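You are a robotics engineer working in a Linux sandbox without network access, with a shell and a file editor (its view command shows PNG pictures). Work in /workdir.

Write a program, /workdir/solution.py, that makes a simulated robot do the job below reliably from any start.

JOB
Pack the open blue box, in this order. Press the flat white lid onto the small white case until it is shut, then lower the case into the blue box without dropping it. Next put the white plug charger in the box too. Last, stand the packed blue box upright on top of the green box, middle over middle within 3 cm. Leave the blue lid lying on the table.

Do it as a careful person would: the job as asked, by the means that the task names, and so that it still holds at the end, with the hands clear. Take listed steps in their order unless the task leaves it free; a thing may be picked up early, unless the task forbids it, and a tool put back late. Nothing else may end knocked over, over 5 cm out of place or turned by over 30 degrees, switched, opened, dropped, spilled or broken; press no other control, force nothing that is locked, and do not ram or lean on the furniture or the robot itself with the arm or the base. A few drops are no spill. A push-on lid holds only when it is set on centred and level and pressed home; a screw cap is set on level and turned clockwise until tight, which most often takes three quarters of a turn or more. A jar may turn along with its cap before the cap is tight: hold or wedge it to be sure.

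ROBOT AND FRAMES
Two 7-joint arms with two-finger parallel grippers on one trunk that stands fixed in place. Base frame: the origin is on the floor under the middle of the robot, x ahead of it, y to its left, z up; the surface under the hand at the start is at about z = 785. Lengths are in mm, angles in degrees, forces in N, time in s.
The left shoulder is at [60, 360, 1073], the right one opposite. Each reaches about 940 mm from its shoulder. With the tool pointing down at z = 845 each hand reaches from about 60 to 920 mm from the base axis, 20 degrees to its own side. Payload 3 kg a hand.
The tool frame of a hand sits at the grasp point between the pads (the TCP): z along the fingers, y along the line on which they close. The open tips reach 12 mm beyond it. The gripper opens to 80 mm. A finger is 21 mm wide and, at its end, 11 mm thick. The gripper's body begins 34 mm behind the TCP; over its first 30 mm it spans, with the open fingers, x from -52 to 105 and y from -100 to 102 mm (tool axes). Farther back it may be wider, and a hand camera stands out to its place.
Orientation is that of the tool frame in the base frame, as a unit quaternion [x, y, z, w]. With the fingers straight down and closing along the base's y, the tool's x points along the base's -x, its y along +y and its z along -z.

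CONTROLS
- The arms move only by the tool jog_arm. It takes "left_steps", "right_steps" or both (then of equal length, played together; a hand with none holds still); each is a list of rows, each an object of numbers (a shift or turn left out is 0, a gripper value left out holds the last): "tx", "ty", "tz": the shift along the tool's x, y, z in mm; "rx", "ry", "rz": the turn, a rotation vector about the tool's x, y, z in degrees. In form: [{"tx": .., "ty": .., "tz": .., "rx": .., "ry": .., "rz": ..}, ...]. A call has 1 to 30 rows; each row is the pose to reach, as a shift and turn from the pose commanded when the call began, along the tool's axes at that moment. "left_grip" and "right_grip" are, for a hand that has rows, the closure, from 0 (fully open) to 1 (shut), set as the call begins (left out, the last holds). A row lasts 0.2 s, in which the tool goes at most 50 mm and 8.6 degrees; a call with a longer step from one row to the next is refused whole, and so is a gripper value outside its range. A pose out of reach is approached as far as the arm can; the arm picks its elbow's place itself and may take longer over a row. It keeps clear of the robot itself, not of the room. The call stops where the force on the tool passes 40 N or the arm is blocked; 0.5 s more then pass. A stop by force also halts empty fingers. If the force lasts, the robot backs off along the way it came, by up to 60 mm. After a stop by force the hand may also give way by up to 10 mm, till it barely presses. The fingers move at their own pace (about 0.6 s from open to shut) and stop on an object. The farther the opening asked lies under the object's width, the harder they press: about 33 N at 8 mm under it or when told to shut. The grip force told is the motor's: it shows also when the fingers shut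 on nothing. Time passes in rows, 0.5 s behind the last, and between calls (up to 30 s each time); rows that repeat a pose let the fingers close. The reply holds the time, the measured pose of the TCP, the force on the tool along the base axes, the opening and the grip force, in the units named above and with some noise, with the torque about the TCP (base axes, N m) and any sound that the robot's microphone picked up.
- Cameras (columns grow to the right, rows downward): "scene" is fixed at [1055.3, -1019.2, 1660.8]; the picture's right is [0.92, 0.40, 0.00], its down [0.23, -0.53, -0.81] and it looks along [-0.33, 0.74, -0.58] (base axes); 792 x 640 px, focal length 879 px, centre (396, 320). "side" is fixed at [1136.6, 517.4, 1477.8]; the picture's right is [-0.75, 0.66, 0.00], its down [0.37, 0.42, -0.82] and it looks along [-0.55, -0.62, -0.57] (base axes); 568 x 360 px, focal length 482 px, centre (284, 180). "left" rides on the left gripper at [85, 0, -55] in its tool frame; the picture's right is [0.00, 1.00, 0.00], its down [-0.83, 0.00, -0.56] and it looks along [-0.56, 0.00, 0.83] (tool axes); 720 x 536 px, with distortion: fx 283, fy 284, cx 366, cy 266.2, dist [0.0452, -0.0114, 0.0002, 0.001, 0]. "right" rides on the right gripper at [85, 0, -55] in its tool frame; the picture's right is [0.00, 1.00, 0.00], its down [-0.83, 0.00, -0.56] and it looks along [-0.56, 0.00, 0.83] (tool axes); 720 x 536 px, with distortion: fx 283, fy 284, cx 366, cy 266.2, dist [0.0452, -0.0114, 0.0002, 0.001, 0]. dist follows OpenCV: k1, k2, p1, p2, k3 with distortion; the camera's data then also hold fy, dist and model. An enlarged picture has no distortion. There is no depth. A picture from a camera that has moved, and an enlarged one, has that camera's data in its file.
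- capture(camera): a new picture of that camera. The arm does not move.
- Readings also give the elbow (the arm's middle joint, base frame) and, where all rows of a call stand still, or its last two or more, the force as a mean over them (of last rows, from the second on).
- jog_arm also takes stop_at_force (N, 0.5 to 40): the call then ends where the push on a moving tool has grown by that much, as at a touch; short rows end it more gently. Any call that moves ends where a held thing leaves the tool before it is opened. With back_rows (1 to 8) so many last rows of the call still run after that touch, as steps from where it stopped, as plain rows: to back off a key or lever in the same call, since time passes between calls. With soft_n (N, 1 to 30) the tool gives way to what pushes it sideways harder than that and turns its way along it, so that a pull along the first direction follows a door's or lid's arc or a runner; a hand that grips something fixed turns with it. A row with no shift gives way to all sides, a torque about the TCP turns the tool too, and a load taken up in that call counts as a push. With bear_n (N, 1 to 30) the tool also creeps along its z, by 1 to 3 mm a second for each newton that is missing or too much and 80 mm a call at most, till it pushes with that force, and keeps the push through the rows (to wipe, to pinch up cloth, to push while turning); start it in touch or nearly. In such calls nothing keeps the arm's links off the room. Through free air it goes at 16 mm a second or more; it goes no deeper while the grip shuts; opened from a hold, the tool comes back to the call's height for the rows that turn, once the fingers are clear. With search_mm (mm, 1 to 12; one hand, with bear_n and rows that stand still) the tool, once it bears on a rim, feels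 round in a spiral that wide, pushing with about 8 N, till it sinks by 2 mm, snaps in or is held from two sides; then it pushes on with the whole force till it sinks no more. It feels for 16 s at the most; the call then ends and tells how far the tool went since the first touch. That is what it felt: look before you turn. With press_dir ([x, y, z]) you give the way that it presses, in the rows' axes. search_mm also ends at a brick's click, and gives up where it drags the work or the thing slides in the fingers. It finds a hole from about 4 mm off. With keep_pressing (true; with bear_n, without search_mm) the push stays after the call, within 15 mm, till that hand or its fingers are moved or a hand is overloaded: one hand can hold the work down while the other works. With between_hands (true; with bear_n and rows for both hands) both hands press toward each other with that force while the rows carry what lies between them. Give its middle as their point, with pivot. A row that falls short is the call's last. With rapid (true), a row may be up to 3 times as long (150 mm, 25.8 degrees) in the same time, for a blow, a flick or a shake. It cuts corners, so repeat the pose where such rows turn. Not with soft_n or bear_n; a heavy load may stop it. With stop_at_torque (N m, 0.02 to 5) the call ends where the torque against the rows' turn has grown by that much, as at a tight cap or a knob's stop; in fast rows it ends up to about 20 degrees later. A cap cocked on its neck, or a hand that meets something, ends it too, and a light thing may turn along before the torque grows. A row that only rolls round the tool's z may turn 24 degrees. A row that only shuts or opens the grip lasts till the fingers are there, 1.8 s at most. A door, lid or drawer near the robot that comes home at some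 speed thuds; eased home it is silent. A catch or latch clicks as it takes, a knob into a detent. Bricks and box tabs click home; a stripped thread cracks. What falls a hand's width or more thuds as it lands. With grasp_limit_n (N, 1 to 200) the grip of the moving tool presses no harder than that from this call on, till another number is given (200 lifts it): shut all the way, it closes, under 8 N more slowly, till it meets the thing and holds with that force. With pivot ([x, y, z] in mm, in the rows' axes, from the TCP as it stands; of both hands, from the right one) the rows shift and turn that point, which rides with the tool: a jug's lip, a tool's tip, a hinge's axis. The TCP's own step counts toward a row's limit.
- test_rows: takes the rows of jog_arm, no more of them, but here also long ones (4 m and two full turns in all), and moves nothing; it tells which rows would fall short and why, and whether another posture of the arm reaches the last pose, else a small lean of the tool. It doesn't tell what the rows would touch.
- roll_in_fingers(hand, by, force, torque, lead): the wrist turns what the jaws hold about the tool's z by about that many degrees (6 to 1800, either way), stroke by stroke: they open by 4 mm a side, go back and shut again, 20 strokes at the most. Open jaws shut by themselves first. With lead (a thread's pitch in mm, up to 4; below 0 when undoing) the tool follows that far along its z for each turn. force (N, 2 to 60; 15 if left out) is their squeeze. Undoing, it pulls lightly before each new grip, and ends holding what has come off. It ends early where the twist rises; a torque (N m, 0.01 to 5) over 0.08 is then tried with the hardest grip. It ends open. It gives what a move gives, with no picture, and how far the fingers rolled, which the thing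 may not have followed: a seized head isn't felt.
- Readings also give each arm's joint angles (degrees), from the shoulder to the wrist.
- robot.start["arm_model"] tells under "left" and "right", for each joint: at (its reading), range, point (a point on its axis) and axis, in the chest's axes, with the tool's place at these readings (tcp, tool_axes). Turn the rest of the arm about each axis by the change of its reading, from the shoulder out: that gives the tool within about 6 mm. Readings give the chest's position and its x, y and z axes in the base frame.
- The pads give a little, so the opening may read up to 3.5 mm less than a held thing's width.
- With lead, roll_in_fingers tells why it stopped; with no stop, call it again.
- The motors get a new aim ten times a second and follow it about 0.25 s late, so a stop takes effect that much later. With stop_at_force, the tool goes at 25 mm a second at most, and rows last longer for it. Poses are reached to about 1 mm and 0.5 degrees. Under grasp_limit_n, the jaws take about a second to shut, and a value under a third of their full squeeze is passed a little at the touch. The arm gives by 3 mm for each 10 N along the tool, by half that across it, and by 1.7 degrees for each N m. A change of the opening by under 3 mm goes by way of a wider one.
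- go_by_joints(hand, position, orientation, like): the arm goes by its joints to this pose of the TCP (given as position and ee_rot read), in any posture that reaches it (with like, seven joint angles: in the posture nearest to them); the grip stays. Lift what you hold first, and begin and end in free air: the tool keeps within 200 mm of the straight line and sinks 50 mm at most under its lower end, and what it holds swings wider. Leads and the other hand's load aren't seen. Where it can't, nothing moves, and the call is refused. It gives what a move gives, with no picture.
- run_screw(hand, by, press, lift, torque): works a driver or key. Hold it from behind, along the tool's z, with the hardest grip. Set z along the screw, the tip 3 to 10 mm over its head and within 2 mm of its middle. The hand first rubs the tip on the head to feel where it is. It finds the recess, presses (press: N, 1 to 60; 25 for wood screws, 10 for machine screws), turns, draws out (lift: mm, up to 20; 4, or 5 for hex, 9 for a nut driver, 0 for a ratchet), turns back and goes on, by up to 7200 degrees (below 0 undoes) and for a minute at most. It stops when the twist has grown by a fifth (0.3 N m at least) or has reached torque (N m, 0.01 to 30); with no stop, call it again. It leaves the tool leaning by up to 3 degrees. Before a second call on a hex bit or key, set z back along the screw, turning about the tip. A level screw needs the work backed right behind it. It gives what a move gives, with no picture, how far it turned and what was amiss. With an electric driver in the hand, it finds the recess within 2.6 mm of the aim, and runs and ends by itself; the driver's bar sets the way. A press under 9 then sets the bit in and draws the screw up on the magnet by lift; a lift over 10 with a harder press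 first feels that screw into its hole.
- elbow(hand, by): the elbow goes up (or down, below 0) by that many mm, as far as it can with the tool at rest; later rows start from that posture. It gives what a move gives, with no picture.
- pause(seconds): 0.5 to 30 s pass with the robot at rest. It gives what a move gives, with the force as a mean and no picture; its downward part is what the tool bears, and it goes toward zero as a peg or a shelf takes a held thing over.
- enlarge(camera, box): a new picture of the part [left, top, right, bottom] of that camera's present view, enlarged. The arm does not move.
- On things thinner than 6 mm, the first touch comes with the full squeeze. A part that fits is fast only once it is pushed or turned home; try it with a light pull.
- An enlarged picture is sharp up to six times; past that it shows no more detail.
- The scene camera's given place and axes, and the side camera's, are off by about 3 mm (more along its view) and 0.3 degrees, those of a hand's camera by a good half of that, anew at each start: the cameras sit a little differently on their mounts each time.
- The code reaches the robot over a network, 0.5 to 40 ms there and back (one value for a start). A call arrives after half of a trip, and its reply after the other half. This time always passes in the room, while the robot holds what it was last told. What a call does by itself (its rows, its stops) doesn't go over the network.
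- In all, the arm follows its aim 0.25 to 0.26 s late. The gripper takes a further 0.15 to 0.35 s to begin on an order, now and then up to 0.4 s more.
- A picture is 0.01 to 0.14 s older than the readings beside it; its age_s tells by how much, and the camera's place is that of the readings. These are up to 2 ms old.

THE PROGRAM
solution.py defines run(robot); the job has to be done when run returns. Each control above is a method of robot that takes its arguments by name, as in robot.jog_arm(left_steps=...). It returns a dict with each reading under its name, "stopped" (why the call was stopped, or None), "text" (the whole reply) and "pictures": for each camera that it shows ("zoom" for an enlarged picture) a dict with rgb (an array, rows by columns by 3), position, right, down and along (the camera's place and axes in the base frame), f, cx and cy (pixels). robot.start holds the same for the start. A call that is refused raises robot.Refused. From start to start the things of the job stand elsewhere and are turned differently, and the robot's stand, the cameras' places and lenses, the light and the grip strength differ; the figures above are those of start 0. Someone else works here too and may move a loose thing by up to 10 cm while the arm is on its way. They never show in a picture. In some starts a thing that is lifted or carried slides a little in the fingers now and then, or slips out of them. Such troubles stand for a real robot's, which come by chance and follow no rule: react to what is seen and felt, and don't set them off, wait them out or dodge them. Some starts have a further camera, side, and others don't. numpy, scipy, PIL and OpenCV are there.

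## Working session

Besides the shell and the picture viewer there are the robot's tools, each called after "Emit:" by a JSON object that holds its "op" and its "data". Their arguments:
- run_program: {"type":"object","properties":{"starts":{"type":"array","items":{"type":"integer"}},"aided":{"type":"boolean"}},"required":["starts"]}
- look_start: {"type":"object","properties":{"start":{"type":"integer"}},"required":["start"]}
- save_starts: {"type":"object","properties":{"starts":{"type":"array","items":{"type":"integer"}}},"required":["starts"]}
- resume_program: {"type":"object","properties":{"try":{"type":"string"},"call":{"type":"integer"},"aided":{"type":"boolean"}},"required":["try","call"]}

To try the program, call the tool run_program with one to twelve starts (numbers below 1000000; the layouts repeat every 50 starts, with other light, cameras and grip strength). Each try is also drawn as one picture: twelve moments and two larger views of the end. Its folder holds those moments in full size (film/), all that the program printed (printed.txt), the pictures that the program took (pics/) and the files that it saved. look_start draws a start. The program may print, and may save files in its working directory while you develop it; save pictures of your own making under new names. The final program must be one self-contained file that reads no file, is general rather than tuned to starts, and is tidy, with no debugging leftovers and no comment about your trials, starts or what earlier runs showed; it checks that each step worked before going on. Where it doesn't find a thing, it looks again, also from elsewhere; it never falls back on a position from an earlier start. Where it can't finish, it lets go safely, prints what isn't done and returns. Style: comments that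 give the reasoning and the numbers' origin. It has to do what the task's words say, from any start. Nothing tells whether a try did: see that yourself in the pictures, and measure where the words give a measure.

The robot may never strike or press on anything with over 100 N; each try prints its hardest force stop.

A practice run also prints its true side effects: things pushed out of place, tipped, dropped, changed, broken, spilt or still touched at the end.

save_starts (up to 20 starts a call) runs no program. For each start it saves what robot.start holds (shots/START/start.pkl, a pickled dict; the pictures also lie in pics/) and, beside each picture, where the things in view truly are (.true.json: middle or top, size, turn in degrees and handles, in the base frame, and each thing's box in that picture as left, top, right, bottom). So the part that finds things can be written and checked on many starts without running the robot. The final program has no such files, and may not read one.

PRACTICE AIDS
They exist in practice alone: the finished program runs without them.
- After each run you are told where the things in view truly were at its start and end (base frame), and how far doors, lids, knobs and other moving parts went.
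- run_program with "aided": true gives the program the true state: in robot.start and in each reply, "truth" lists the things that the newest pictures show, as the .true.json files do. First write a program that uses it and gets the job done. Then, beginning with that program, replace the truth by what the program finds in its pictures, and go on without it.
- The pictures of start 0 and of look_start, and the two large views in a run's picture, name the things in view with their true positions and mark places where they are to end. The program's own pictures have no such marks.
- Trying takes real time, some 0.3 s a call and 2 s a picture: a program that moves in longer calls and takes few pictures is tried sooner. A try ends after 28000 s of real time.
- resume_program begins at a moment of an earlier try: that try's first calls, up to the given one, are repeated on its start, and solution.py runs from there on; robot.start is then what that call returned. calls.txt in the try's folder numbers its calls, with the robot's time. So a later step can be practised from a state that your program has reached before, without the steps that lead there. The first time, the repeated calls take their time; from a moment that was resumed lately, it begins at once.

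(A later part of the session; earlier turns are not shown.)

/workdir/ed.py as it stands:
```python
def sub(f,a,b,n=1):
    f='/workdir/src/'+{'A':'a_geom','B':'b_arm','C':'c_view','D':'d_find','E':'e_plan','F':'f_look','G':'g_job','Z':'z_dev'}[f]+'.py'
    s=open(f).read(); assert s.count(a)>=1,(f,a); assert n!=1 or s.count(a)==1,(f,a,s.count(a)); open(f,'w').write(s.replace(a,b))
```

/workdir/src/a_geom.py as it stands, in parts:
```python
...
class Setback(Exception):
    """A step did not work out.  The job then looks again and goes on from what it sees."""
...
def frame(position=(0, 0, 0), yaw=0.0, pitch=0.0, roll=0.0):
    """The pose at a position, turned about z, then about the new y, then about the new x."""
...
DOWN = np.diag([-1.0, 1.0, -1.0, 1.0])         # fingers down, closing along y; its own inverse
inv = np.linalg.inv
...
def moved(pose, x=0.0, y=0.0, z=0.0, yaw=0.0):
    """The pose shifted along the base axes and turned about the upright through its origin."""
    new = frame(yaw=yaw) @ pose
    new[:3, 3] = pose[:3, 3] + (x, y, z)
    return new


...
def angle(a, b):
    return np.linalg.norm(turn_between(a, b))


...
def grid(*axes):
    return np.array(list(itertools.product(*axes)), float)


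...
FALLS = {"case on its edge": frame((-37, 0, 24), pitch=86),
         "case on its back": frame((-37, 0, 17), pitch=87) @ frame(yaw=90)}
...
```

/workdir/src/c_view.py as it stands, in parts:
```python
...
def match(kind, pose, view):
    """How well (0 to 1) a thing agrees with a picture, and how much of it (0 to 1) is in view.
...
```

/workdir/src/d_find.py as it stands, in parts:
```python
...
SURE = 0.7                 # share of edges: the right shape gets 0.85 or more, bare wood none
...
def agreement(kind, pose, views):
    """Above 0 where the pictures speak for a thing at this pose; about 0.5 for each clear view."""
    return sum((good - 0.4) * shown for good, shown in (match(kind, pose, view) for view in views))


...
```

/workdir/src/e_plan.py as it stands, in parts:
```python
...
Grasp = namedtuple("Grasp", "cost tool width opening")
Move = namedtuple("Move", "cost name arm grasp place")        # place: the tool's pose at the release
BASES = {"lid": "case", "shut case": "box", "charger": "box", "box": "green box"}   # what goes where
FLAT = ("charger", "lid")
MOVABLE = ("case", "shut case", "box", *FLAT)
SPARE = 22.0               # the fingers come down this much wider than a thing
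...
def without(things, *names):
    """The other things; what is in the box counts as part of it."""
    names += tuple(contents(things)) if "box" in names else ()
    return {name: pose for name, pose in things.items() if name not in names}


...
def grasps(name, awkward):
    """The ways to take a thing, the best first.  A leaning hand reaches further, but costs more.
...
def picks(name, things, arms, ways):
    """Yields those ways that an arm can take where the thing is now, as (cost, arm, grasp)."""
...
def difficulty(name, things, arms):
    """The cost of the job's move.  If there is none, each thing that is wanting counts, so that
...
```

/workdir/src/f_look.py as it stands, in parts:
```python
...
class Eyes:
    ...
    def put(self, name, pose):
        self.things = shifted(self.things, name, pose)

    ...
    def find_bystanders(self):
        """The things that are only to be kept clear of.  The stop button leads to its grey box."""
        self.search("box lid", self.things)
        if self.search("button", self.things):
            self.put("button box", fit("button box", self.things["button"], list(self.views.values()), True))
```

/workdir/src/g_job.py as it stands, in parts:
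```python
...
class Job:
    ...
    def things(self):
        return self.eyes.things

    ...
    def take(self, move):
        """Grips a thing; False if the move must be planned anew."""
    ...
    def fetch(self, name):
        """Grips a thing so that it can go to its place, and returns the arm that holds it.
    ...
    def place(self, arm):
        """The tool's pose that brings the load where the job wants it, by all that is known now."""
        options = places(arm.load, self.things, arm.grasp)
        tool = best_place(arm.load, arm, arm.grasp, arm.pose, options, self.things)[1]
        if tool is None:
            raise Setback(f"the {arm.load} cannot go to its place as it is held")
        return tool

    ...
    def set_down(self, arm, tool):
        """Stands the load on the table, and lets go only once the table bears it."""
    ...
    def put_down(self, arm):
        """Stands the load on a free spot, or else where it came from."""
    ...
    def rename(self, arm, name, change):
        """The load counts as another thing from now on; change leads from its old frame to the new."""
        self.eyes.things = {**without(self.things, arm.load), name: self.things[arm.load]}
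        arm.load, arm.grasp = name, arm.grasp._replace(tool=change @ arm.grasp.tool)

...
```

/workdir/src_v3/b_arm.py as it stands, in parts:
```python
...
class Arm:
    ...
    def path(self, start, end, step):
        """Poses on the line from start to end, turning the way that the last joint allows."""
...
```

```bash
cd /workdir && cat src/e_plan.py src/f_look.py
```

```text
# ---------------------------------------------------------------------------- choosing moves

# tool: the tool's pose in the thing's frame.  width: of the thing.  opening: on the way down.
Grasp = namedtuple("Grasp", "cost tool width opening")
Move = namedtuple("Move", "cost name arm grasp place")        # place: the tool's pose at the release
BASES = {"lid": "case", "shut case": "box", "charger": "box", "box": "green box"}   # what goes where
FLAT = ("charger", "lid")
MOVABLE = ("case", "shut case", "box", *FLAT)
SPARE = 22.0               # the fingers come down this much wider than a thing
RELEASE = 10.0             # and let go by opening this much
MARGIN = 3.0               # of room and of reach in a plan: close looks and poses are good to 2 mm
BARRED = 500.0             # no move with this cost is planned; one under way may still be finished


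@functools.cache
def foot_points(name):
    """Points on the foot of the room that a thing takes, close enough to meet the box's wall."""
    length, width, _ = KINDS[name].size
    return grid(np.linspace(-length / 2, length / 2, int(length / 7) + 2) + KINDS[name].ahead,
                np.linspace(-width / 2, width / 2, int(width / 7) + 2), [0])


def outside(points, name, pose):
    """How far each point is outside a thing, seen from above; below 0 within it."""
    kind, local = KINDS[name], (points - pose[:3, 3]) @ pose[:3, :3]
    return np.maximum(np.abs(local[..., 0] - kind.ahead) - kind.size[0] / 2,
                      np.abs(local[..., 1]) - kind.size[1] / 2)


def top_of(name, pose):
    return pose[2, 3] + KINDS[name].size[2]


def clearance(points, things, hollow=True):
    """About how near the points come to any thing; a hollow box counts as four thin walls.

    All things stand on something, so what is clear here is clear all the way up.
    """
    least = np.inf
    for name, pose in things.items():
        level = outside(points, name, pose)
        if name == "box" and hollow:
            level = np.abs(level + BOX_WALL / 2) - BOX_WALL / 2
        least = min(least, np.maximum(level, points[:, 2] - top_of(name, pose)).min())
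    return least


def contents(things):
    return [name for name in ("shut case", "charger") if name in things and "box" in things
            and outside(things[name][:3, 3], "box", things["box"]) < 0]


def without(things, *names):
    """The other things; what is in the box counts as part of it."""
    names += tuple(contents(things)) if "box" in names else ()
    return {name: pose for name, pose in things.items() if name not in names}


def shifted(things, name, pose):
    """The things after one has gone to a new pose, with whatever is in it."""
    if name not in things:
        return {**things, name: pose}
    motion = pose @ inv(things[name])
    return {**{other: motion @ old for other, old in things.items()}, **without(things, name)}


def tightness(room, ample):
    """A cost for having little room or reach left."""
    return max(0, 20 - 20 * room / ample) + BARRED * (room < MARGIN) if room >= 0 else np.inf


def burden(arm, tool, opening, things):
    """The cost of coming down to a pose.  High above it, the hand may stay 10 mm short."""
    cost = tightness(min(arm.slack(tool), arm.slack(moved(tool, z=TABLE + 200 - tool[2, 3])) + 10), 24)
    if cost == np.inf:
        return cost
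    hand, forearm = apply(tool, hand_points(round(opening))), arm.forearm(tool)
    if min(hand[:, 2].min(), forearm[:, 2].min()) < TABLE - 2:
        return np.inf
    room = clearance(hand, {name: pose for name, pose in things.items() if apart(pose, tool) < 280})
    if forearm[:, 2].min() < TABLE + 120:
        room = min(room, clearance(forearm, things, hollow=False))
    crossing = max(0, -arm.side * tool[1, 3] - 100)           # into the other arm's half
    failures = sum(apart(tool, pose) < 12 and angle(tool, pose) < 12 for pose in arm.failed)
    return cost + tightness(room, 12) + crossing / 10 + 100 * failures


def sink(lean):
    """How far the TCP can go below the rim of the box, with the hand's belly 4 mm above it."""
    return 23.3 * np.cos(np.radians(lean)) - 31 * abs(np.sin(np.radians(lean))) - 4


@functools.cache
def grasps(name, awkward):
    """The ways to take a thing, the best first.  A leaning hand reaches further, but costs more.

    The awkward ways only serve to bring a thing nearer: the hand leans further, or also
    sideways, or stands off to one side so that the far finger draws the thing in.
    """
    length, width, height = KINDS[name].size
    found = []
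    if name in FALLS:      # by the lid, best with half of the lean before it is stood up and half after
        return [Grasp(abs(lean - 45), frame((33, 0, height - 16), pitch=lean) @ frame(yaw=half) @ DOWN,
                      width, width + SPARE) for lean, half in grid(range(5, 66, 10), (0, 180))]
    for yaw in range(0, 360, 180 if name == "charger" else 90):           # never on the pins
        across = length if yaw % 180 else width
        if name == "box":                      # astride a wall, best the middle of a long one
            wall = (across - BOX_WALL) / 2
            found += [Grasp(2 * abs(lean) + abs(along) + (wall - 58) / 2, frame(yaw=yaw)
                            @ frame((along, side * wall, height - sink(lean)), pitch=lean) @ DOWN,
                            BOX_WALL, BOX_WALL + SPARE)
                      for side, along, lean in grid((1, -1), (0, -25, 25), range(-20, 21, 10))]
            continue
        # With more lean the lid shows against the grey floor, and the charger stays high in the box.
        most = 10 if name in FLAT else 30
        styles = [(lean, 0, 0, 0) for lean in range(-most, most + 1, 10)]
        if awkward:
            styles = grid(range(-55, 56, 5), (-1, 0, 1), (-1, 0, 1), (0,) if name == "lid" else (0, 10))
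        for lean, along, side, roll in styles:
            flat = (width if yaw % 180 else length - 2 * KINDS[name].ahead) / 2 - 13      # of its face
            tool = frame((along * flat, side * (34 - across / 2), 0), pitch=lean, roll=-side * roll) @ DOWN
            opening = 80 if side else min(across + SPARE, 80)
            # The fingers reach 18 mm down a thing (12 down the shut case, which is to go deep
            # into the box), but keep 2.2 mm off the table.
            tips = max(height - (12 if name == "shut case" else 18), 2.2)
            tool[2, 3] = tips - apply(tool, np.vstack(finger_points(opening)))[:, 2].min()
            if side or not roll:
                found.append(Grasp(abs(lean) + 12 * abs(along) + 25 * abs(side) + 2 * roll,
                                   frame(yaw=yaw) @ tool, across, opening))
    if name == "shut case":                    # within the box the fingers cannot open wide
        found += [way._replace(cost=30, opening=way.width + RELEASE) for way in found if way.cost == 0]
    return sorted(found, key=lambda grasp: grasp.cost)


@functools.cache
def touches(name):
    """The ways to hold the shut fingertips 4 mm over the middle of a flat thing's top."""
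    found, tips = [], np.vstack(finger_points(0))
    for yaw, lean, roll in grid(range(0, 360, 20), range(-50, 51, 10), range(-20, 21, 10)):
        tool = frame((0, 0, 0), yaw, lean, roll) @ DOWN
        points = apply(tool, tips)
        lowest = points[points[:, 2] < points[:, 2].min() + 1].mean(axis=0)
        found.append(Grasp(abs(lean) + abs(roll), moved(tool, *((0, 0, KINDS[name].size[2] + 4.5) - lowest)), 0, 0))
    return sorted(found, key=lambda grasp: grasp.cost)


def picks(name, things, arms, ways):
    """Yields those ways that an arm can take where the thing is now, as (cost, arm, grasp)."""
    tools = things[name] @ np.array([grasp.tool for grasp in ways])
    for i, hand in np.argwhere(np.array([arm.slack(tools) for arm in arms]).T >= MARGIN):
        arm, grasp, tool = arms[hand], ways[i], tools[i]
        cost = grasp.cost + burden(arm, tool, grasp.opening, things)
        if cost < BARRED:                      # a hand that is there already is preferred
            yield cost + min(apart(arm.pose, tool), 100) / 15 + angle(arm.pose, tool) / 20, arm, grasp


def places(name, things, grasp):
    """Where the job wants a thing: each as a cost and the tool's pose for this grasp."""
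    base = things[BASES[name]]
    if name == "lid":
        goals = [(0, frame((0, 0, LID_SEAT), yaw)) for yaw in (0, 180)]
    elif name == "box":                        # squared with the green box if the wrist allows
        goals = [(25 * bool(yaw % 90), frame((0, 0, KINDS["green box"].size[2]), yaw))
                 for yaw in range(0, 360, 30)]
    elif name == "shut case":                  # lengthwise in one half of the box
        goals = [(0, frame((x, 0, BOX_FLOOR), yaw)) for x in (35, -35) for yaw in (0, 180)]
    else:                                      # level, and as deep as the hand's belly allows
        lean = np.degrees(np.arccos(min(-grasp.tool[2, 2], 1)))
        z = KINDS["box"].size[2] - sink(lean) - grasp.tool[2, 3]
        goals = [(0, frame((x, 0, z), yaw)) for x in (-40, -30, -20, 20, 30, 40) for yaw in (0, 180)]
    return [(cost, base @ goal @ grasp.tool) for cost, goal in goals]


def best_place(name, arm, grasp, start, options, things):
    """The cheapest of the options for a thing that comes from the tool pose start: (cost, pose)."""
    best, others, twist = (np.inf, None), without(things, name), arm.wrist(start)[1]
    for cost, tool in options:
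        cost += abs(arm.wrist(tool)[1] - twist) / 15
        if cost < best[0]:
            cost += burden(arm, tool, grasp.width + RELEASE, others)
        if cost < best[0]:
            goal = tool @ inv(grasp.tool)
            carriers = [BASES[name]] if name in ("lid", "box") and goal[2, 3] > TABLE + 30 else []
            cost += tightness(clearance(apply(goal, foot_points(name)), without(others, *carriers)), 12)
        if cost < best[0]:
            best = (cost, tool)
    return best


def best_move(name, things, ways, options):
    """The cheapest pair of one of the ways to pick a thing up and one of its options(grasp)."""
    best, least = None, BARRED
    for cost, arm, grasp in ways:
        if cost < least:
            more, place = best_place(name, arm, grasp, things[name] @ grasp.tool, options(grasp), things)
            if cost + more < least:
                best, least = Move(cost + more, name, arm, grasp, place), cost + more
    return best


def job_move(name, things, arms):
    """The best move that takes a thing where the job wants it, or None."""
    return best_move(name, things, picks(name, things, arms, grasps(name, False)),
                     functools.partial(places, name, things))


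def sliding_move(name, things, arms):
    """A move that draws a flat thing 50 mm nearer, where the fingers cannot get round it; or None."""
    if name not in FLAT or any(picks(name, things, arms, grasps(name, True))):
        return None
    return best_move(name, things, picks(name, things, arms, touches(name)), lambda grasp: [
        (abs(turn) / 3, moved(things[name] @ grasp.tool, *apply(frame(yaw=turn), (-50, 0, 0))))
        for turn in range(-60, 61, 30)])


def difficulty(name, things, arms):
    """The cost of the job's move.  If there is none, each thing that is wanting counts, so that
    half a remedy shows as a gain: a grasp, a way to put the thing down, a hold on it or its base."""
    move = job_move(name, things, arms)
    if move:
        return move.cost
    upright = [(0, arm, grasp) for arm in arms for grasp in grasps(name, False) if grasp.cost < 5]
    given = [any(picks(name, things, arms, grasps(name, False))),
             best_move(name, things, upright, functools.partial(places, name, things))]
    given += [any(picks(other, things, arms, grasps(other, True)))
              for other in (name, BASES[name]) if other in MOVABLE]
    return BARRED * (1 + sum(not need for need in given))


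def free_spots(name, things, arms, views):
    """Places on bare table for a thing, as (cost, x, y): near, roomy and in reach of both arms."""
    others, radius, found = without(things, name), np.hypot(*KINDS[name].size[:2]) / 2, []
    for x, y in grid(range(340, 821, 40), range(-360, 361, 40)):
        disc = np.vstack([ring(2 * r, 2 * r, r, TABLE) for r in (radius / 3, radius)]) + (x, y, 0)
        room = clearance(disc, others)
        wood = np.max([view.at("wood", disc) for view in views], axis=0) > 0.5
        own = outside(disc, name, things[name]) < 15
        if room > 10 and (wood | own).mean() > 0.9:
            # An upright hand reaches 800 mm from its shoulder.
            beyond = sum(max(0, np.hypot(*(arm.shoulder[:2] - (x, y))) - 740) for arm in arms)
            found.append((apart(frame((x, y, 0)), things[name]) / 8 + max(0, 110 - room) / 2
                          + beyond / (8 if name == "box" else 2), x, y))
    return sorted(found)[:25]


def moves_aside(name, things, ways, spots):
    """Yields moves that set a thing down at the free spots, turned each way."""
    for (cost, x, y), yaw in itertools.product(spots, range(0, 180, 30)):
        move = best_move(name, things, ways, lambda grasp: [
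            (cost, frame((x, y, TABLE), yaw + half) @ grasp.tool) for half in (0, 180)])
        if move:
            yield move


def helping_move(name, things, arms, views):
    """A move of one of the job's own things that brings this one's move nearer, or None."""
    now = difficulty(name, things, arms)
    best, least = None, now
    for helper in MOVABLE:
        if helper not in things or helper in contents(things) or least < BARRED:
            continue
        # Of another thing, ask first whether it would help at all to have it out of the way.
        if helper not in (name, BASES[name]) and difficulty(name, without(things, helper), arms) >= now:
            continue
        ways = itertools.islice(picks(helper, things, arms, grasps(helper, True)), 40)
        ways = sorted(ways, key=lambda way: way[0])[:8]
        moves, good = moves_aside(helper, things, ways, free_spots(helper, things, arms, views)), 0
        for move in itertools.islice(moves, 60):
            cost = difficulty(name, shifted(things, helper, move.place @ inv(move.grasp.tool)), arms)
            if move.cost + cost < least:
                best, least = move, move.cost + cost
            good += cost < now
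            if good >= (10 if least < BARRED else 30):
                break
    return best


# ---------------------------------------------------------------------------- looking

class Eyes:
    """The cameras, and where they have shown the things to be."""

    def __init__(self, robot, arms):
        self.robot, self.arms = robot, {arm.hand: arm for arm in arms}
        self.things = {}                       # name: pose; for a load, where it was taken from
        self.views = {}                        # the newest whole picture of each camera
        self.mounts = {}                       # a hand's camera in its tool frame
        self.too_high = dict.fromkeys(self.arms, 0.0)         # by how much that camera sees things so
        for camera, picture in robot.start["pictures"].items():
            self.views[camera] = View(picture, None, self.hiders(camera))
            if camera in self.arms:
                self.mounts[camera] = Camera(picture).carried(inv(self.arms[camera].pose))

    def hiders(self, camera):
        return [part for hand, arm in self.arms.items() for part in arm.hiders(hand == camera)]

    def put(self, name, pose):
        self.things = shifted(self.things, name, pose)

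    def capture(self, cameras):
        for camera in cameras:
            picture = self.robot.capture(camera=camera)["pictures"][camera]
            self.views[camera] = View(picture, self.views[camera].wood, self.hiders(camera))
        return [self.views[camera] for camera in cameras]

    def zoom(self, camera, name, pose, hiders):
        """An enlarged picture of a thing, with so much round it that it may be well off the pose."""
        place = self.mounts[camera].carried(self.arms[camera].pose) if camera in self.arms else self.views[camera]
        spare = (15 + KINDS[name].size[0] / 5) * np.vstack([np.eye(3), -np.eye(3)])
        points = apply(pose, KINDS[name].outline)[:, None] + spare
        reply = self.robot.enlarge(camera=camera, box=place.box_round(points.reshape(-1, 3)))
        return View(reply["pictures"]["zoom"], self.views[camera].wood, hiders)

    def measure(self, name, arm):
        """Measures a thing from close by with a hand's camera; tells whether it is still there."""
        kind, guess, hiders = name, self.things[name], self.hiders(arm.hand)
        if name == "shut case" and name in contents(self.things):     # there only its lid shows well
            kind, guess = "lid", moved(guess, z=LID_HOME)
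        if arm.load:
            hiders.append(cover(arm.load, arm.held()))
        view = self.zoom(arm.hand, kind, guess, hiders)
        pose, edges = standing(kind, moved(guess, z=self.too_high[arm.hand]), view)
        if edges < SURE:
            return False
        if name != "box":      # its height is known better than it is seen: the error is the camera's
            self.too_high[arm.hand] = pose[2, 3] - guess[2, 3]
        pose = pins_forward(pose, view) if name == "charger" else pose
        self.put(name, moved(pose, z=self.things[name][2, 3] - pose[2, 3]))
        return True

    def check_hold(self, arm, name):
        """Measures how a white thing sits in the hand now; tells whether it shows there."""
        guess = moved(arm.held(), z=self.too_high[arm.hand])
        play = IN_HAND @ np.kron(np.eye(2), arm.pose[:3, :3].T)
        guesses = [guess] + [nudged(guess, sign * play[way]) for way in (2, 4, 0) for sign in (1, -1)]
        pose, edges = best_refined(name, guesses, self.zoom(arm.hand, name, guess, ()), play)
        if edges > SURE:
            arm.grasp = arm.grasp._replace(tool=inv(moved(pose, z=-self.too_high[arm.hand])) @ arm.pose)
        return edges > SURE

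    def in_box(self, name, arm):
        """About where a white thing lies in the box, seen from above; None if it is not in there."""
        box, floor = self.things["box"], self.things["box"][2, 3] + BOX_FLOOR
        others = [cover(other, self.things[other]) for other in contents(self.things) if other != name]
        view = self.zoom(arm.hand, "box", box, self.hiders(arm.hand) + others)
        mouth = np.zeros_like(view.open)
        view.fill(mouth, apply(box, BOX_RIM * (0.9, 0.9, 1)), 1)
        view.open *= mouth
        for pixel, pixels in sorted(view.blobs("pale"), key=lambda blob: -blob[1]):
            point = view.on_level(pixel, floor + KINDS[name].size[2])
            # The charger's smallest face has 860 square mm, and half of it may be hidden.
            if point is None or pixels * (view.depth(point) / view.f) ** 2 < 430:
                continue
            pose = frame((point[0], point[1], floor), heading(box[:, 0]))
            if name == "charger":
                return pose
            # Unless its lid shows on top, the case has fallen over, and its top is 34 mm lower.
            lid, edges = standing("lid", moved(pose, z=LID_HOME + self.too_high[arm.hand]), view)
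            return moved(lid, z=floor - lid[2, 3]) if edges > SURE else moved(pose, z=-34)
        return None

    def search(self, name, others, rivals=()):
        """Seeks a thing in the newest pictures, on the table or on another thing; tells if found."""
        views = list(self.views.values())
        found = [pose for pose in candidates(name, views) if all(
            outside(pose[:3, 3], *other) > 0 for other in others.items())]
        found = [pose for pose in found if agreement(name, pose, views) > 0.1]
        for support in ("green box", "box lid"):
            if name in MOVABLE and support in others:
                found += [pose for pose in candidates(name, views, top_of(support, others[support]))
                          if outside(pose[:3, 3], support, others[support]) < 0
                          and agreement(name, pose, views) > 0.1]
        found = sorted(found, key=lambda pose: -agreement(name, pose, views))[:4]
        if name == "lid" and "case" in others:
            found.append(moved(others["case"], z=LID_SEAT + 2))
        for pose in found:
            pose = self.identified(name, pose, rivals) if KINDS[name].colour == "white" else pose
            if pose is not None:
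                self.put(name, pose)
                return True
        return False

    def identified(self, name, guess, rivals):
        """The small white things look much alike from afar: compares them in enlarged pictures."""
        for camera in sorted(self.views, key=lambda c: -np.prod(match(name, guess, self.views[c])))[:2]:
            view = self.zoom(camera, name, guess, self.hiders(camera))
            pose, edges = standing(name, guess, view)
            better = max([standing(rival, pose, view)[1] for rival in rivals], default=0)
            if better > max(edges, 0.85):      # it is plainly something else
                break
            if edges > max(better, SURE) and match(name, pose, view)[1] > 0.5:
                pose = pins_forward(pose, view) if name == "charger" else pose
                return moved(pose, z=guess[2, 3] - pose[2, 3])
        return None

    def survey(self, names):
        """Checks that things are where they were, seeks the others; returns those not found."""
        views = list(self.views.values())
        gone = [name for name in names
                if name not in self.things or agreement(name, self.things[name], views) < 0.3]
        for name in ("box", "green box"):      # so large a thing may agree though it has been moved
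            if name in names and name not in gone:
                self.put(name, fit(name, self.things[name], views))
        for name in list(gone):
            forms = [name, *FALLS] if name == "shut case" else [name]
            alike = forms + [other for other in FLAT if name in FLAT and other in gone]
            others = without(self.things, *gone, *forms)
            for form in forms:
                if self.search(form, others, set(alike) - {form}):
                    self.things = without(self.things, *set(forms) - {form})
                    gone.remove(name)
                    break
        return gone

    def find_bystanders(self):
        """The things that are only to be kept clear of.  The stop button leads to its grey box."""
        self.search("box lid", self.things)
        if self.search("button", self.things):
            self.put("button box", fit("button box", self.things["button"], list(self.views.values()), True))
```

```bash
cd /workdir && cat src/g_job.py src/z_dev.py src/z_topple.txt src/z_fault.txt
```

```text
# ---------------------------------------------------------------------------- the job

STEPS = {"lid": "press the lid onto the case", "shut case": "lower the case into the blue box",
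         "charger": "put the charger in the blue box", "box": "stand the blue box on the green box"}
OVER = 25.0                # hand and load pass this far over things: a load may have slid down
CENTRED = 15.0             # half of what the job allows; the other half is for the cameras
# Where the lid is tried: twice as measured, then round about, along the camera's view and across it.
SEATINGS = ((0, 0), (0, 0), (1.5, 0), (-1.5, 0), (0, 1.5), (0, -1.5), (1.5, 1.5), (-1.5, -1.5), (1.5, -1.5), (-1.5, 1.5))
PATIENCE = 12              # setbacks before the job is given up


class Job:
    def __init__(self, robot):
        self.robot, self.arms = robot, [Arm(robot, hand) for hand in ("left", "right")]
        self.eyes = Eyes(robot, self.arms)
        self.shut = self.lowered = False       # what was felt of the case: its snap, its landing

    @property
    def things(self):
        return self.eyes.things

    def pending(self):
        """The things that have yet to go to their places, in the job's order."""
        box, green, packed = self.things.get("box"), self.things.get("green box"), contents(self.things)
        stacked = (box is not None and green is not None and box[2, 3] > TABLE + 40
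                   and apart(box, green) < CENTRED)
        # A case that has slipped into the box is lowered anew, if the fingers can get at it.
        cased = "shut case" in packed and (self.lowered or not job_move("shut case", self.things, self.arms))
        done = (self.shut, cased, "charger" in packed, stacked)
        return [name for name, is_done in zip(STEPS, done) if not is_done]

    def loose(self):
        """The job's things that are neither in the box nor in a hand."""
        names = ["green box", "box"] + (["shut case"] if self.shut else ["case", "lid"]) + ["charger"]
        return [name for name in names if name not in contents(self.things) + [arm.load for arm in self.arms]]

    # ---- moving things

    def travel(self, arm, tool):
        """Up, across at the least height that clears everything on the way, and down to a pose."""
        things, level = without(self.things, arm.load), TABLE
        for pose in [arm.aim] + arm.path(arm.aim, tool, 25):
            points = np.vstack([apply(pose, hand_points(round(arm.opening))), arm.forearm(pose)])
            if arm.load:
                points = np.vstack([points, apply(pose @ inv(arm.grasp.tool), foot_points(arm.load))])
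            # A load stays low.  An empty hand clears even the box, which someone may have moved.
            floor = np.full(len(points), TABLE + (15 if arm.load else 85))
            for name, other in things.items():
                floor = np.maximum(floor, top_of(name, other) * (outside(points, name, other) < 20))
            level = max(level, pose[2, 3] + (floor - points[:, 2]).max() + OVER)
        step = 25 if arm.load else 45
        if level > arm.aim[2, 3] + 1:
            arm.go(moved(arm.aim, z=level - arm.aim[2, 3]), step)
        arm.go(moved(tool, z=max(level - tool[2, 3], 0)), step)
        if level > tool[2, 3] + 1 and arm.lower(tool):
            arm.give_up(tool, f"the {arm.hand} hand met something on its way down")

    def rest(self, arms):
        for arm in arms:
            if np.linalg.norm((arm.pose - arm.rest)[:3, 3]) > 20:
                self.travel(arm, arm.rest)

    def approach(self, move):
        """Looks at a thing from close by, and comes over it.  Returns the tool's pose for the
        grasp, or None if the move must be planned anew."""
        name, arm, grasp = move.name, move.arm, move.grasp
        self.rest(other for other in self.arms if other is not arm)
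        planned = self.things[name] @ grasp.tool
        arm.open_to(grasp.opening)
        self.travel(arm, moved(planned, z=60))
        if not self.eyes.measure(name, arm):
            arm.give_up(planned, f"the {name} is not where it was")
        halves = (0,) if name in FALLS else (0, 180)          # the other things grip alike both ways
        tool = min((self.things[name] @ frame(yaw=half) @ grasp.tool for half in halves),
                   key=lambda pose: angle(pose, planned))
        if (apart(tool, planned) > 20 or angle(tool, planned) > 20
                or burden(arm, tool, grasp.opening, self.things) == np.inf):
            return None
        arm.go(moved(tool, z=40))
        return tool

    def take(self, move):
        """Grips a thing; False if the move must be planned anew."""
        name, arm, grasp, tool = move.name, move.arm, move.grasp, self.approach(move)
        if tool is None:
            return False
        if arm.lower(tool):
            if arm.pose[2, 3] > tool[2, 3] + 2:
                arm.give_up(tool, f"the fingers met something on their way to the {name}")
            arm.go(moved(tool, z=1))           # that was the table
        arm.open_to(0)
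        if abs(arm.opening - grasp.width) > 3.5:              # the pads give by that much at most
            arm.open_to(grasp.opening)
            arm.give_up(tool, f"the fingers missed the {name}")
        pose = self.things[name]
        if name != "box":                      # the fingers have drawn it to their middle
            pose = moved(pose, *(tool[:2, 1] * (tool[:2, 1] @ (tool - pose)[:2, 3])))
        arm.load, arm.grasp = name, grasp._replace(tool=inv(pose) @ tool)
        return True

    def slide(self, move):
        """Draws a flat thing along under the fingertips, which hold it better than the table does."""
        name, arm = move.name, move.arm
        shift = (move.place - self.things[name] @ move.grasp.tool)[:3, 3]
        tool = self.approach(move)
        if tool is not None:
            if not arm.lower(tool, beyond=8):
                arm.give_up(tool, f"the fingertips missed the {name}")
            arm.drag(shift)
            arm.go(moved(arm.aim, z=60))
            self.eyes.put(name, moved(self.things[name], *shift))
            if not self.eyes.measure(name, arm):
                arm.give_up(tool, f"the {name} did not follow the fingertips")

    def fetch(self, name):
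        """Grips a thing so that it can go to its place, and returns the arm that holds it.

        Where reach or room do not allow that, one of the job's own things is shifted first.
        """
        for _ in range(10):
            direct = job_move(name, self.things, self.arms)
            move = direct or helping_move(name, self.things, self.arms, list(self.eyes.views.values()))
            if move is None:
                move = sliding_move(name, self.things, self.arms)
                if move is None:
                    break
                self.slide(move)
            elif self.take(move):
                if direct:
                    return move.arm
                self.set_down(move.arm, move.place)
        raise Setback(f"no way was found to move the {name}")

    def place(self, arm):
        """The tool's pose that brings the load where the job wants it, by all that is known now."""
        options = places(arm.load, self.things, arm.grasp)
        tool = best_place(arm.load, arm, arm.grasp, arm.pose, options, self.things)[1]
        if tool is None:
            raise Setback(f"the {arm.load} cannot go to its place as it is held")
        return tool

    def let_go(self, arm, level):
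        """Opens and withdraws, and notes that the load now stands on this level."""
        name, pose, arm.load = arm.load, arm.held(), None
        self.eyes.put(name, frame((pose[0, 3], pose[1, 3], level), heading(pose[:, 0])))
        arm.open_to(arm.opening + RELEASE)
        arm.go(moved(arm.aim, z=60))

    def set_down(self, arm, tool):
        """Stands the load on the table, and lets go only once the table bears it."""
        name = arm.load
        self.travel(arm, moved(tool, z=OVER))
        if not arm.lower(tool, beyond=8):
            arm.lower(moved(arm.aim, z=TABLE + 12 - arm.aim[2, 3]))
        if arm.pose[2, 3] > tool[2, 3] + 15:
            arm.give_up(tool, f"the {name} did not come down on the table")
        self.let_go(arm, TABLE)
        self.eyes.measure(name, arm)

    def put_down(self, arm):
        """Stands the load on a free spot, or else where it came from."""
        name, views = arm.load, self.eyes.capture(list(self.eyes.views))
        self.eyes.survey(self.loose())
        options = [(cost, frame((x, y, TABLE), yaw) @ arm.grasp.tool)
                   for cost, x, y in free_spots(name, self.things, self.arms, views) for yaw in range(0, 360, 30)]
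        tool = best_place(name, arm, arm.grasp, arm.pose, options, self.things)[1]
        self.set_down(arm, self.things[name] @ arm.grasp.tool if tool is None else tool)

    def stand_up(self, name):
        """Takes the fallen case by its lid and stands it on a free spot."""
        for _ in range(3):
            cost, arm, grasp = min(picks(name, self.things, self.arms, grasps(name, False)),
                                   key=lambda way: way[0], default=(None,) * 3)
            if arm and self.take(Move(cost, name, arm, grasp, None)):
                self.rename(arm, "shut case", inv(FALLS[name]))
                return self.put_down(arm)
        raise Setback("the fallen case is out of reach")

    def rename(self, arm, name, change):
        """The load counts as another thing from now on; change leads from its old frame to the new."""
        self.eyes.things = {**without(self.things, arm.load), name: self.things[arm.load]}
        arm.load, arm.grasp = name, arm.grasp._replace(tool=change @ arm.grasp.tool)

    def look_into_box(self, name, arms):
        """Brings a hand's camera over the box; gives the thing's pose in there, or None."""
        box = self.things["box"]
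        # 45 mm past the middle and 95 over the rim, the camera has the whole floor in its view.
        ways = [(arm, box @ frame((0, 0, 192), yaw, lean) @ DOWN @ frame((-45, 0, 0)))
                for arm in arms for yaw in (0, 90, 180, 270) for lean in (0, 15, -15)]
        arm, tool = min(ways, key=lambda way: angle(way[0].pose, way[1]) + 10 * max(0, -way[0].slack(way[1])))
        self.rest(other for other in self.arms if other is not arm)
        self.travel(arm, tool)
        self.eyes.measure("box", arm)
        return self.eyes.in_box(name, arm)

    # ---- the steps

    def shut_case(self):
        """The lid goes over the rim only within 1.5 mm, so lid and case are measured from one
        place by one camera, whose errors then cancel.  On the rim it stays 4.5 mm too high."""
        arm = self.fetch("lid")
        for offset in SEATINGS:
            tool = self.place(arm)
            back = -tool[:2, 0] / np.hypot(*tool[:2, 0])
            self.travel(arm, moved(tool, *(15 * back), 55))   # from here the lid hides little of the case
            if not self.eyes.measure("case", arm):
                raise Setback("the case is not where it was")
            if not self.eyes.check_hold(arm, "lid"):
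                raise Setback("the lid does not show in the hand")
            tool = moved(self.place(arm), *apply(frame(yaw=heading(back)), (*offset, 0)))
            arm.go(moved(tool, z=12))
            arm.lower(tool, beyond=4, force=2)
            if arm.pose[2, 3] < tool[2, 3] + 2.3 and self.press_home(arm):
                self.shut, self.eyes.things = True, without(self.things, "case")
                self.rename(arm, "shut case", frame((0, 0, LID_HOME)))
                return self.let_go(arm, TABLE)
        raise Setback("the lid does not go onto the case")

    def press_home(self, arm):
        """Presses the lid till it snaps, at 10 to 15 N; if no snap is heard, tries it with a pull."""
        if "snap" in arm.heard or any("snap" in arm.press(force) for force in (15, 25, 35)):
            return True
        seat, grasp = arm.aim, arm.grasp
        arm.go(moved(seat, z=15))
        arm.grasp = grasp._replace(tool=frame((0, 0, LID_HOME)) @ grasp.tool)
        fast = self.eyes.check_hold(arm, "shut case")
        arm.grasp = grasp
        return fast and arm.lower(seat, beyond=4)

    def pack(self, name):
        """Lowers the case till it stands.  The hand is wider than the box, so the charger can
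        only be let go with the hand just over the rim."""
        arm = self.fetch(name)
        tool, box = self.place(arm), self.things["box"]
        # The fingers aim at a point 25 mm inside the box, with the load 30 mm over the rim.
        back = (25 + 30 + arm.grasp.tool[2, 3]) * tool[:3, 2] / tool[2, 2]
        self.travel(arm, moved(tool, *(apply(box, (0, 0, KINDS["box"].size[2] - 25)) + back - tool[:3, 3])))
        if not self.eyes.check_hold(arm, name):
            raise Setback(f"the {name} does not show in the hand")
        if not self.eyes.measure("box", arm):
            raise Setback("the box is not where it was")
        for other in contents(self.things):
            self.eyes.measure(other, arm)
        tool = self.place(arm)
        arm.go(moved(tool, z=arm.aim[2, 3] - tool[2, 3]), 25)
        touched = arm.lower(tool, beyond=6 if name == "shut case" else 0)
        if arm.pose[2, 3] > tool[2, 3] + 8 or (name == "shut case" and not touched):
            arm.give_up(tool, f"the {name} did not come down in the box")
        taken_from = self.things[name]
        self.let_go(arm, box[2, 3] + BOX_FLOOR)
        if self.look_into_box(name, [arm]) is None:
            self.eyes.put(name, taken_from)
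            raise Setback(f"the {name} does not show in the box")
        self.lowered |= name == "shut case"

    def stack(self):
        """Both boxes are measured by the same cameras, before and after the blue one is set down."""
        arm = self.fetch("box")
        self.travel(arm, moved(self.place(arm), z=OVER))
        box = self.both_boxes(arm.held(), [camera for camera in self.eyes.views if camera != arm.hand])
        arm.grasp = arm.grasp._replace(tool=inv(box) @ arm.pose)
        tool = self.place(arm)
        self.travel(arm, moved(tool, z=OVER))
        if not arm.lower(tool, beyond=8):
            raise Setback("the green box does not bear the blue one")
        self.let_go(arm, top_of("green box", self.things["green box"]))
        self.rest(self.arms)
        self.eyes.put("box", self.both_boxes(self.things["box"], list(self.eyes.views)))
        if "box" in self.pending():
            raise Setback("the blue box is off the green one's middle")

    def both_boxes(self, guess, cameras):
        """Measures the green box anew, and returns the pose of the blue one near a guess."""
        views = self.eyes.capture(cameras)
        green, box = fit("green box", self.things["green box"], views), fit("box", guess, views)
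        for name, pose in (("green box", green), ("box", box)):
            if agreement(name, pose, views) < 0.15:
                raise Setback(f"the {name} is not where it should be")
        self.eyes.put("green box", green)
        return box

    # ---- going on after a setback

    def clear_hands(self):
        for arm in self.arms:
            if arm.load:
                arm.open_to(0)                 # a stop may have halted fingers that have lost it
                self.put_down(arm)
        self.rest(self.arms)

    def take_stock(self):
        """Finds all loose things: from where the cameras are, in the box, and from other places."""
        missing = self.eyes.survey(self.loose())
        for name in ("shut case", "charger"):
            if name in missing and self.shut and "box" not in missing:
                pose = self.look_into_box(name, self.arms)
                if pose is not None:
                    self.eyes.put(name, pose)
                    missing.remove(name)
        for (x, y, yaw), arm in itertools.product(((720, 150, 0), (420, 150, 0), (650, 300, -100)), self.arms):
            if missing:
                self.rest(other for other in self.arms if other is not arm)
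                self.travel(arm, frame((x, y * arm.side, 1080), yaw * arm.side) @ DOWN)
                self.eyes.capture(list(self.eyes.views))
                missing = self.eyes.survey(missing)
        self.eyes.find_bystanders()
        if missing:
            raise Setback("not found: " + ", ".join(missing))
        for name in FALLS.keys() & self.things.keys():
            self.stand_up(name)

    def run(self):
        for attempt in range(PATIENCE + 1):
            try:
                if attempt:
                    self.clear_hands()
                    self.eyes.capture(list(self.eyes.views))
                if attempt < PATIENCE:
                    self.take_stock()
                    while self.pending():
                        name = self.pending()[0]
                        {"lid": self.shut_case, "box": self.stack}.get(name, lambda: self.pack(name))()
                break
            except (Setback, self.robot.Refused) as trouble:
                print("Setback:", trouble)
        undone = [STEPS[name] for name in STEPS if name in self.pending() or name == "shut case" and not self.lowered]
        print("Not done: " + "; ".join(undone) if undone else "Done.")


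def run(robot):
    Job(robot).run()


# ---------------------------------------------------------------------------- development harness
import time as _time
np.set_printoptions(precision=1, suppress=True, linewidth=200)
cv2.setNumThreads(1)
_TRUE, _N, _LINES, _ARMS = {}, [0, 0], [], []
_JOINTS = []
_NAMES = {'lid': 'small case lid', 'case': 'small case', 'shut case': 'small case', 'case on its back': 'small case', 'case on its edge': 'small case', 'charger': 'plug charger', 'box': 'blue', 'green box': 'green'}
def _note(reply):
    for t in reply.get('truth', []):
        n = t['name']
        if n == 'box': n = 'blue' if t['size'][0] < 130 else 'green'
        _TRUE[n] = t
def _fmt(a):
    if isinstance(a, np.ndarray) and a.shape == (4, 4):
        return '(%.1f %.1f %.1f y%.1f t%.0f)' % (*a[:3, 3], heading(a[:, 1]) - 90, np.degrees(np.arccos(min(1, abs(a[2, 2])))))
    if isinstance(a, (float, np.floating)): return '%.2f' % a
    return str(a)
def _true(name):
    t = _TRUE.get(_NAMES.get(name))
    if not t: return ''
    x, y, z = t['centre']; yaw = t['yaw']
    if name == 'charger': x -= 9 * np.cos(np.radians(yaw)); y -= 9 * np.sin(np.radians(yaw))
    return 'TRUE(%.0f %.0f %.0f y%.0f t%.0f)' % (x, y, t['foot_top_z'][0], yaw + 90 * (name == 'box'), t['tilt'])
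def log(*a):
    _LINES.append('%d %.0fs ' % tuple(_N) + ' '.join(map(_fmt, a)) + ' ' + (_true(a[1]) if len(a) > 1 and isinstance(a[1], str) else ''))
_print = print
def print(*a):
    log('SAY', *map(str, a)); _print(*a)
class _Spy:
    def __init__(s, robot): s.robot = robot; s.start = robot.start; s.Refused = robot.Refused; _note(robot.start)
    def __getattr__(s, k):
        def call(**kw):
            r = getattr(s.robot, k)(**kw); _N[0] += 1; _N[1] = r.get('time', _N[1]); _note(r)
            if k == 'jog_arm':
                h = 'left' if 'left_steps' in kw else 'right'
                tr = {n[-4:]: (t['centre'], t['yaw'], t['tilt']) for n, t in _TRUE.items() if n in _NAMES.values() and np.linalg.norm(np.subtract(t['centre'], r[h + '_position'])) < 110}
                _JOINTS.append(dict(n=_N[0], h=h, q=r[h + '_joint angles'], e=r[h + '_elbow'], p=r[h + '_position'], r=r[h + '_ee_rot'], s=r['stopped']))
                _LINES.append('   .%d %s %s o%.1f F%s n%d %s %s %s' % (_N[0], h[0], np.array(r[h + '_position']), r[h + '_opening'], np.array(r[h + '_contact_force']), len(kw[h + '_steps']), r.get('heard') or '', (r['stopped'] or '').replace('the force on the tool changed by as much as was asked','F').replace('the commanded pose now lies','cmd')[:200], tr))
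            return r
        return call
def _wrap(owner, name, after):
    f = owner[name] if isinstance(owner, dict) else getattr(owner, name)
    def g(*a, **k):
        r = f(*a, **k); after(r, *a, **k); return r
    if isinstance(owner, dict): owner[name] = g
    else: setattr(owner, name, g)
_G, _E = globals(), [0]
_wrap(_G, 'best_refined', lambda r, *a: _E.__setitem__(0, r[1]))
_wrap(Eyes, 'measure', lambda r, e, n, a: log('measure', n, a.hand, e.things[n], r, _E[0], e.too_high[a.hand]))
_DUMP = []
_wrap(Eyes, 'zoom', lambda r, e, c, n, p, h: _DUMP.append(dict(n=_N[0], cam=c, name=n, guess=p, hiders=h, wood=e.views[c].wood, high=e.too_high.get(c), true=_TRUE.get(_NAMES.get(n)), tool=e.arms[c].pose if c in e.arms else None, load=e.arms[c].load if c in e.arms else None)))
_ch = Eyes.check_hold
def _check_hold(e, a, n):
    g = a.held(); r = _ch(e, a, n); log('in hand', n, a.hand, a.held(), r, _E[0], (a.held() - g)[:3, 3] @ a.pose[:3, :3], angle(g, a.held())); return r
Eyes.check_hold = _check_hold
_wrap(Eyes, 'identified', lambda r, e, n, g, rv: log('identified', n, g, r, _E[0]))
_wrap(Eyes, 'survey', lambda r, e, n: log('survey', 'missing', r, [(k, round(float(agreement(k, e.things[k], list(e.views.values()))), 2)) for k in n if k in e.things]))
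_wrap(Eyes, 'in_box', lambda r, e, n, a: log('in box', n, r, _E[0]))
_wrap(Job, 'take', lambda r, j, m: log('closed' if r else 'replan', m.name, m.arm.hand, m.arm.pose, m.arm.opening, 'cost %.0f' % m.cost))
_wrap(Job, 'press_home', lambda r, j, a: log('press', 'lid', a.pose, r))
_wrap(Job, 'both_boxes', lambda r, j, g, c: (log('both', 'box', r, 'guess', g, agreement('box', r, [j.eyes.views[k] for k in c])), log('both', 'green box', j.things['green box'], agreement('green box', j.things['green box'], [j.eyes.views[k] for k in c]))))
_lo = Arm.lower
def _lower(a, tool, beyond=0.0, force=3.0):
    r = _lo(a, tool, beyond, force)
    if a.load and (beyond or a.pose[2, 3] < 880): log('lowered', a.load, a.pose, (a.pose - tool)[:3, 3], r)
    return r
Arm.lower = _lower
_run = run
def run(robot):
    t = _time.process_time()
    try:
        _run(_Spy(robot))
    finally:
        log('END cpu %.0f' % (_time.process_time() - t))
        import pickle; pickle.dump((_JOINTS, _DUMP), open('dump.pkl', 'wb'))
        open('log.txt', 'w').write('\n'.join(_LINES) + '\n')

# fault injection (practice only): topples the shut case once
_PLAN = {}
_follow = Arm.follow
def _faulty(a, poses, **o):
    if a.load == 'shut case' and not o and not _PLAN:
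        k = _PLAN['k'] = int(round(a.robot.start['left_position'][0] * 10))
        ax, sg = (('ry', 1), ('ry', -1), ('rx', 1), ('rx', -1))[k % 4]
        print('INJECT', ax, sg, _fmt(a.held()))
        J = lambda rows, **kw: a.robot.jog_arm(**{a.hand + '_steps': rows}, **{a.hand + '_' + x: v for x, v in kw.items()})
        J([{'tz': -30}, {'tz': -55}])
        J([{ax: sg * 7.5 * i} for i in range(1, 7)])
        J([{}] * 4, grip=0)
        J([{ax: -sg * 7.5 * i} for i in range(1, 7)])
        r = J([{}] * 4, grip=1); a.note(r); a.aim = a.pose
        a.robot.capture(camera='scene'); log('after', a.load)
        poses = [a.aim]
    return _follow(a, poses, **o)
Arm.follow = _faulty

# fault injection (practice only): lets a load fall once, in its k-th move
_PLAN = {}
_follow = Arm.follow
def _faulty(a, poses, **o):
    if not _PLAN:
        k = int(round(a.robot.start['left_position'][0] * 10)) 
        _PLAN.update(name=FAULTS[k % len(FAULTS)][0], at=FAULTS[k % len(FAULTS)][1], n=0)
    if a.load == _PLAN['name'] and not o:
        _PLAN['n'] += 1
        if _PLAN['n'] == _PLAN['at']:
            print('INJECT', a.load, _fmt(a.held()))
            a.robot.jog_arm(**{a.hand + '_steps': [{}] * 4, a.hand + '_grip': max(0, 1 - (a.opening + 14) / 80)})
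            r = a.robot.jog_arm(**{a.hand + '_steps': [{}] * 4, a.hand + '_grip': 1})
            a.robot.capture(camera='scene'); log('after', a.load)
    return _follow(a, poses, **o)
Arm.follow = _faulty
FAULTS = [(n, k) for n in ('lid', 'shut case', 'charger', 'box') for k in (2, 3)]
```

```bash
cd /workdir && cat ed.py && cp -r src src_v4 && cat > /tmp/e1.py <<'EOF'
import sys; sys.path.insert(0, '/workdir')
from ed import sub
# 1. a thing that a close look did not find is sought anew
sub('F', '''        self.too_high = dict.fromkeys(self.arms, 0.0)         # by how much that camera sees things so
''', '''        self.too_high = dict.fromkeys(self.arms, 0.0)         # by how much that camera sees things so
        self.doubted = set()                   # things that a close look has not found in their place
''')
sub('F', '''        if edges < SURE:
            return False
        if name != "box":''', '''        if edges < SURE:
            self.doubted.add(name)
            return False
        self.doubted.discard(name)
        if name != "box":''')
sub('F', '''            if pose is not None:
                self.put(name, pose)
                return True
        return False
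''', '''            if pose is not None:
                if name == "box" and angle(pose, self.things.get(name, pose)) > 90:
                    pose = moved(pose, yaw=180)                # its contents keep their ends
                self.put(name, pose)
                return True
        return False
''')
sub('F', '''        gone = [name for name in names
                if name not in self.things or agreement(name, self.things[name], views) < 0.3]
''', '''        gone = [name for name in names if name not in self.things.keys() - self.doubted
                or agreement(name, self.things[name], views) < 0.3]
''')
sub('F', '''                    self.things = without(self.things, *set(forms) - {form})
                    gone.remove(name)
''', '''                    self.things = without(self.things, *set(forms) - {form})
                    self.doubted.discard(name)
                    gone.remove(name)
''')
sub('G', '''        self.eyes.find_bystanders()
        if missing:
''', '''        self.eyes.find_bystanders()
        self.eyes.doubted.clear()              # if it shows nowhere else, it gets another close look
        if missing:
''')
# 2. stricter for the lying forms
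sub('F', '''            if better > max(edges, 0.85):      # it is plainly something else
                break
            if edges > max(better, SURE) and match(name, pose, view)[1] > 0.5:
''', '''            if better > max(edges, PLAIN):     # it is plainly something else
                break
            # A case has seldom fallen, so that takes the stronger proof.
            if edges > max(better, PLAIN if name in FALLS else SURE) and match(name, pose, view)[1] > 0.5:
''')
sub('D', '''SURE = 0.7                 # share of edges: the right shape gets 0.85 or more, bare wood none
''', '''SURE, PLAIN = 0.7, 0.85    # shares of edges: the right shape mostly gets the second, bare wood none
''')
# 3. standing up as a move of the job
sub('E', '''MOVABLE = ("case", "shut case", "box", *FLAT)
''', '''MOVABLE = ("case", "shut case", "box", *FLAT, *FALLS)
''')
sub('E', '''    if name in FALLS:      # by the lid, best with half of the lean before it is stood up and half after
        return [Grasp(abs(lean - 45), frame((33, 0, height - 16), pitch=lean) @ frame(yaw=half) @ DOWN,
                      width, width + SPARE) for lean, half in grid(range(5, 66, 10), (0, 180))]
''', '''    if name in FALLS:      # by the lid, best with half of the lean before it is stood up and half after
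        return sorted((Grasp(abs(lean - 45 * (not awkward)), frame((33, 0, height - 16), 0, lean)
                             @ frame(yaw=half) @ DOWN, width, width + SPARE)
                       for lean, half in grid(range(-55 if awkward else 5, 66, 10), (0, 180))),
                      key=lambda grasp: grasp.cost)
''')
sub('E', '''    base = things[BASES[name]]
    if name == "lid":
''', '''    base = things[BASES.get(name, name)]
    if name in FALLS:                          # back on its foot, where it lies
        goals = [(0, frame(yaw=yaw) @ inv(FALLS[name])) for yaw in range(0, 360, 30)]
    elif name == "lid":
''')
sub('E', '''              for other in (name, BASES[name]) if other in MOVABLE]
''', '''              for other in (name, BASES.get(name)) if other in MOVABLE]
''')
sub('E', '''        if helper not in (name, BASES[name]) and difficulty(''', '''        if helper not in (name, BASES.get(name)) and difficulty(''')
sub('G', '''        """Takes the fallen case by its lid and stands it on a free spot."""
        for _ in range(3):
            cost, arm, grasp = min(picks(name, self.things, self.arms, grasps(name, False)),
                                   key=lambda way: way[0], default=(None,) * 3)
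            if arm and self.take(Move(cost, name, arm, grasp, None)):
                self.rename(arm, "shut case", inv(FALLS[name]))
                return self.put_down(arm)
        raise Setback("the fallen case is out of reach")
''', '''        """Takes the fallen case by its lid and stands it on its foot again."""
        arm = self.fetch(name)
        tool = self.place(arm)
        self.rename(arm, "shut case", inv(FALLS[name]))
        self.set_down(arm, tool)
''')
EOF
python3 /tmp/e1.py && grep -n "def loose" -A5 src/g_job.py
```

```text
def sub(f,a,b,n=1):
    f='/workdir/src/'+{'A':'a_geom','B':'b_arm','C':'c_view','D':'d_find','E':'e_plan','F':'f_look','G':'g_job','Z':'z_dev'}[f]+'.py'
    s=open(f).read(); assert s.count(a)>=1,(f,a); assert n!=1 or s.count(a)==1,(f,a,s.count(a)); open(f,'w').write(s.replace(a,b))
34:    def loose(self):
35-        """The job's things that are neither in the box nor in a hand."""
36-        names = ["green box", "box"] + (["shut case"] if self.shut else ["case", "lid"]) + ["charger"]
37-        return [name for name in names if name not in contents(self.things) + [arm.load for arm in self.arms]]
38-
39-    # ---- moving things
```

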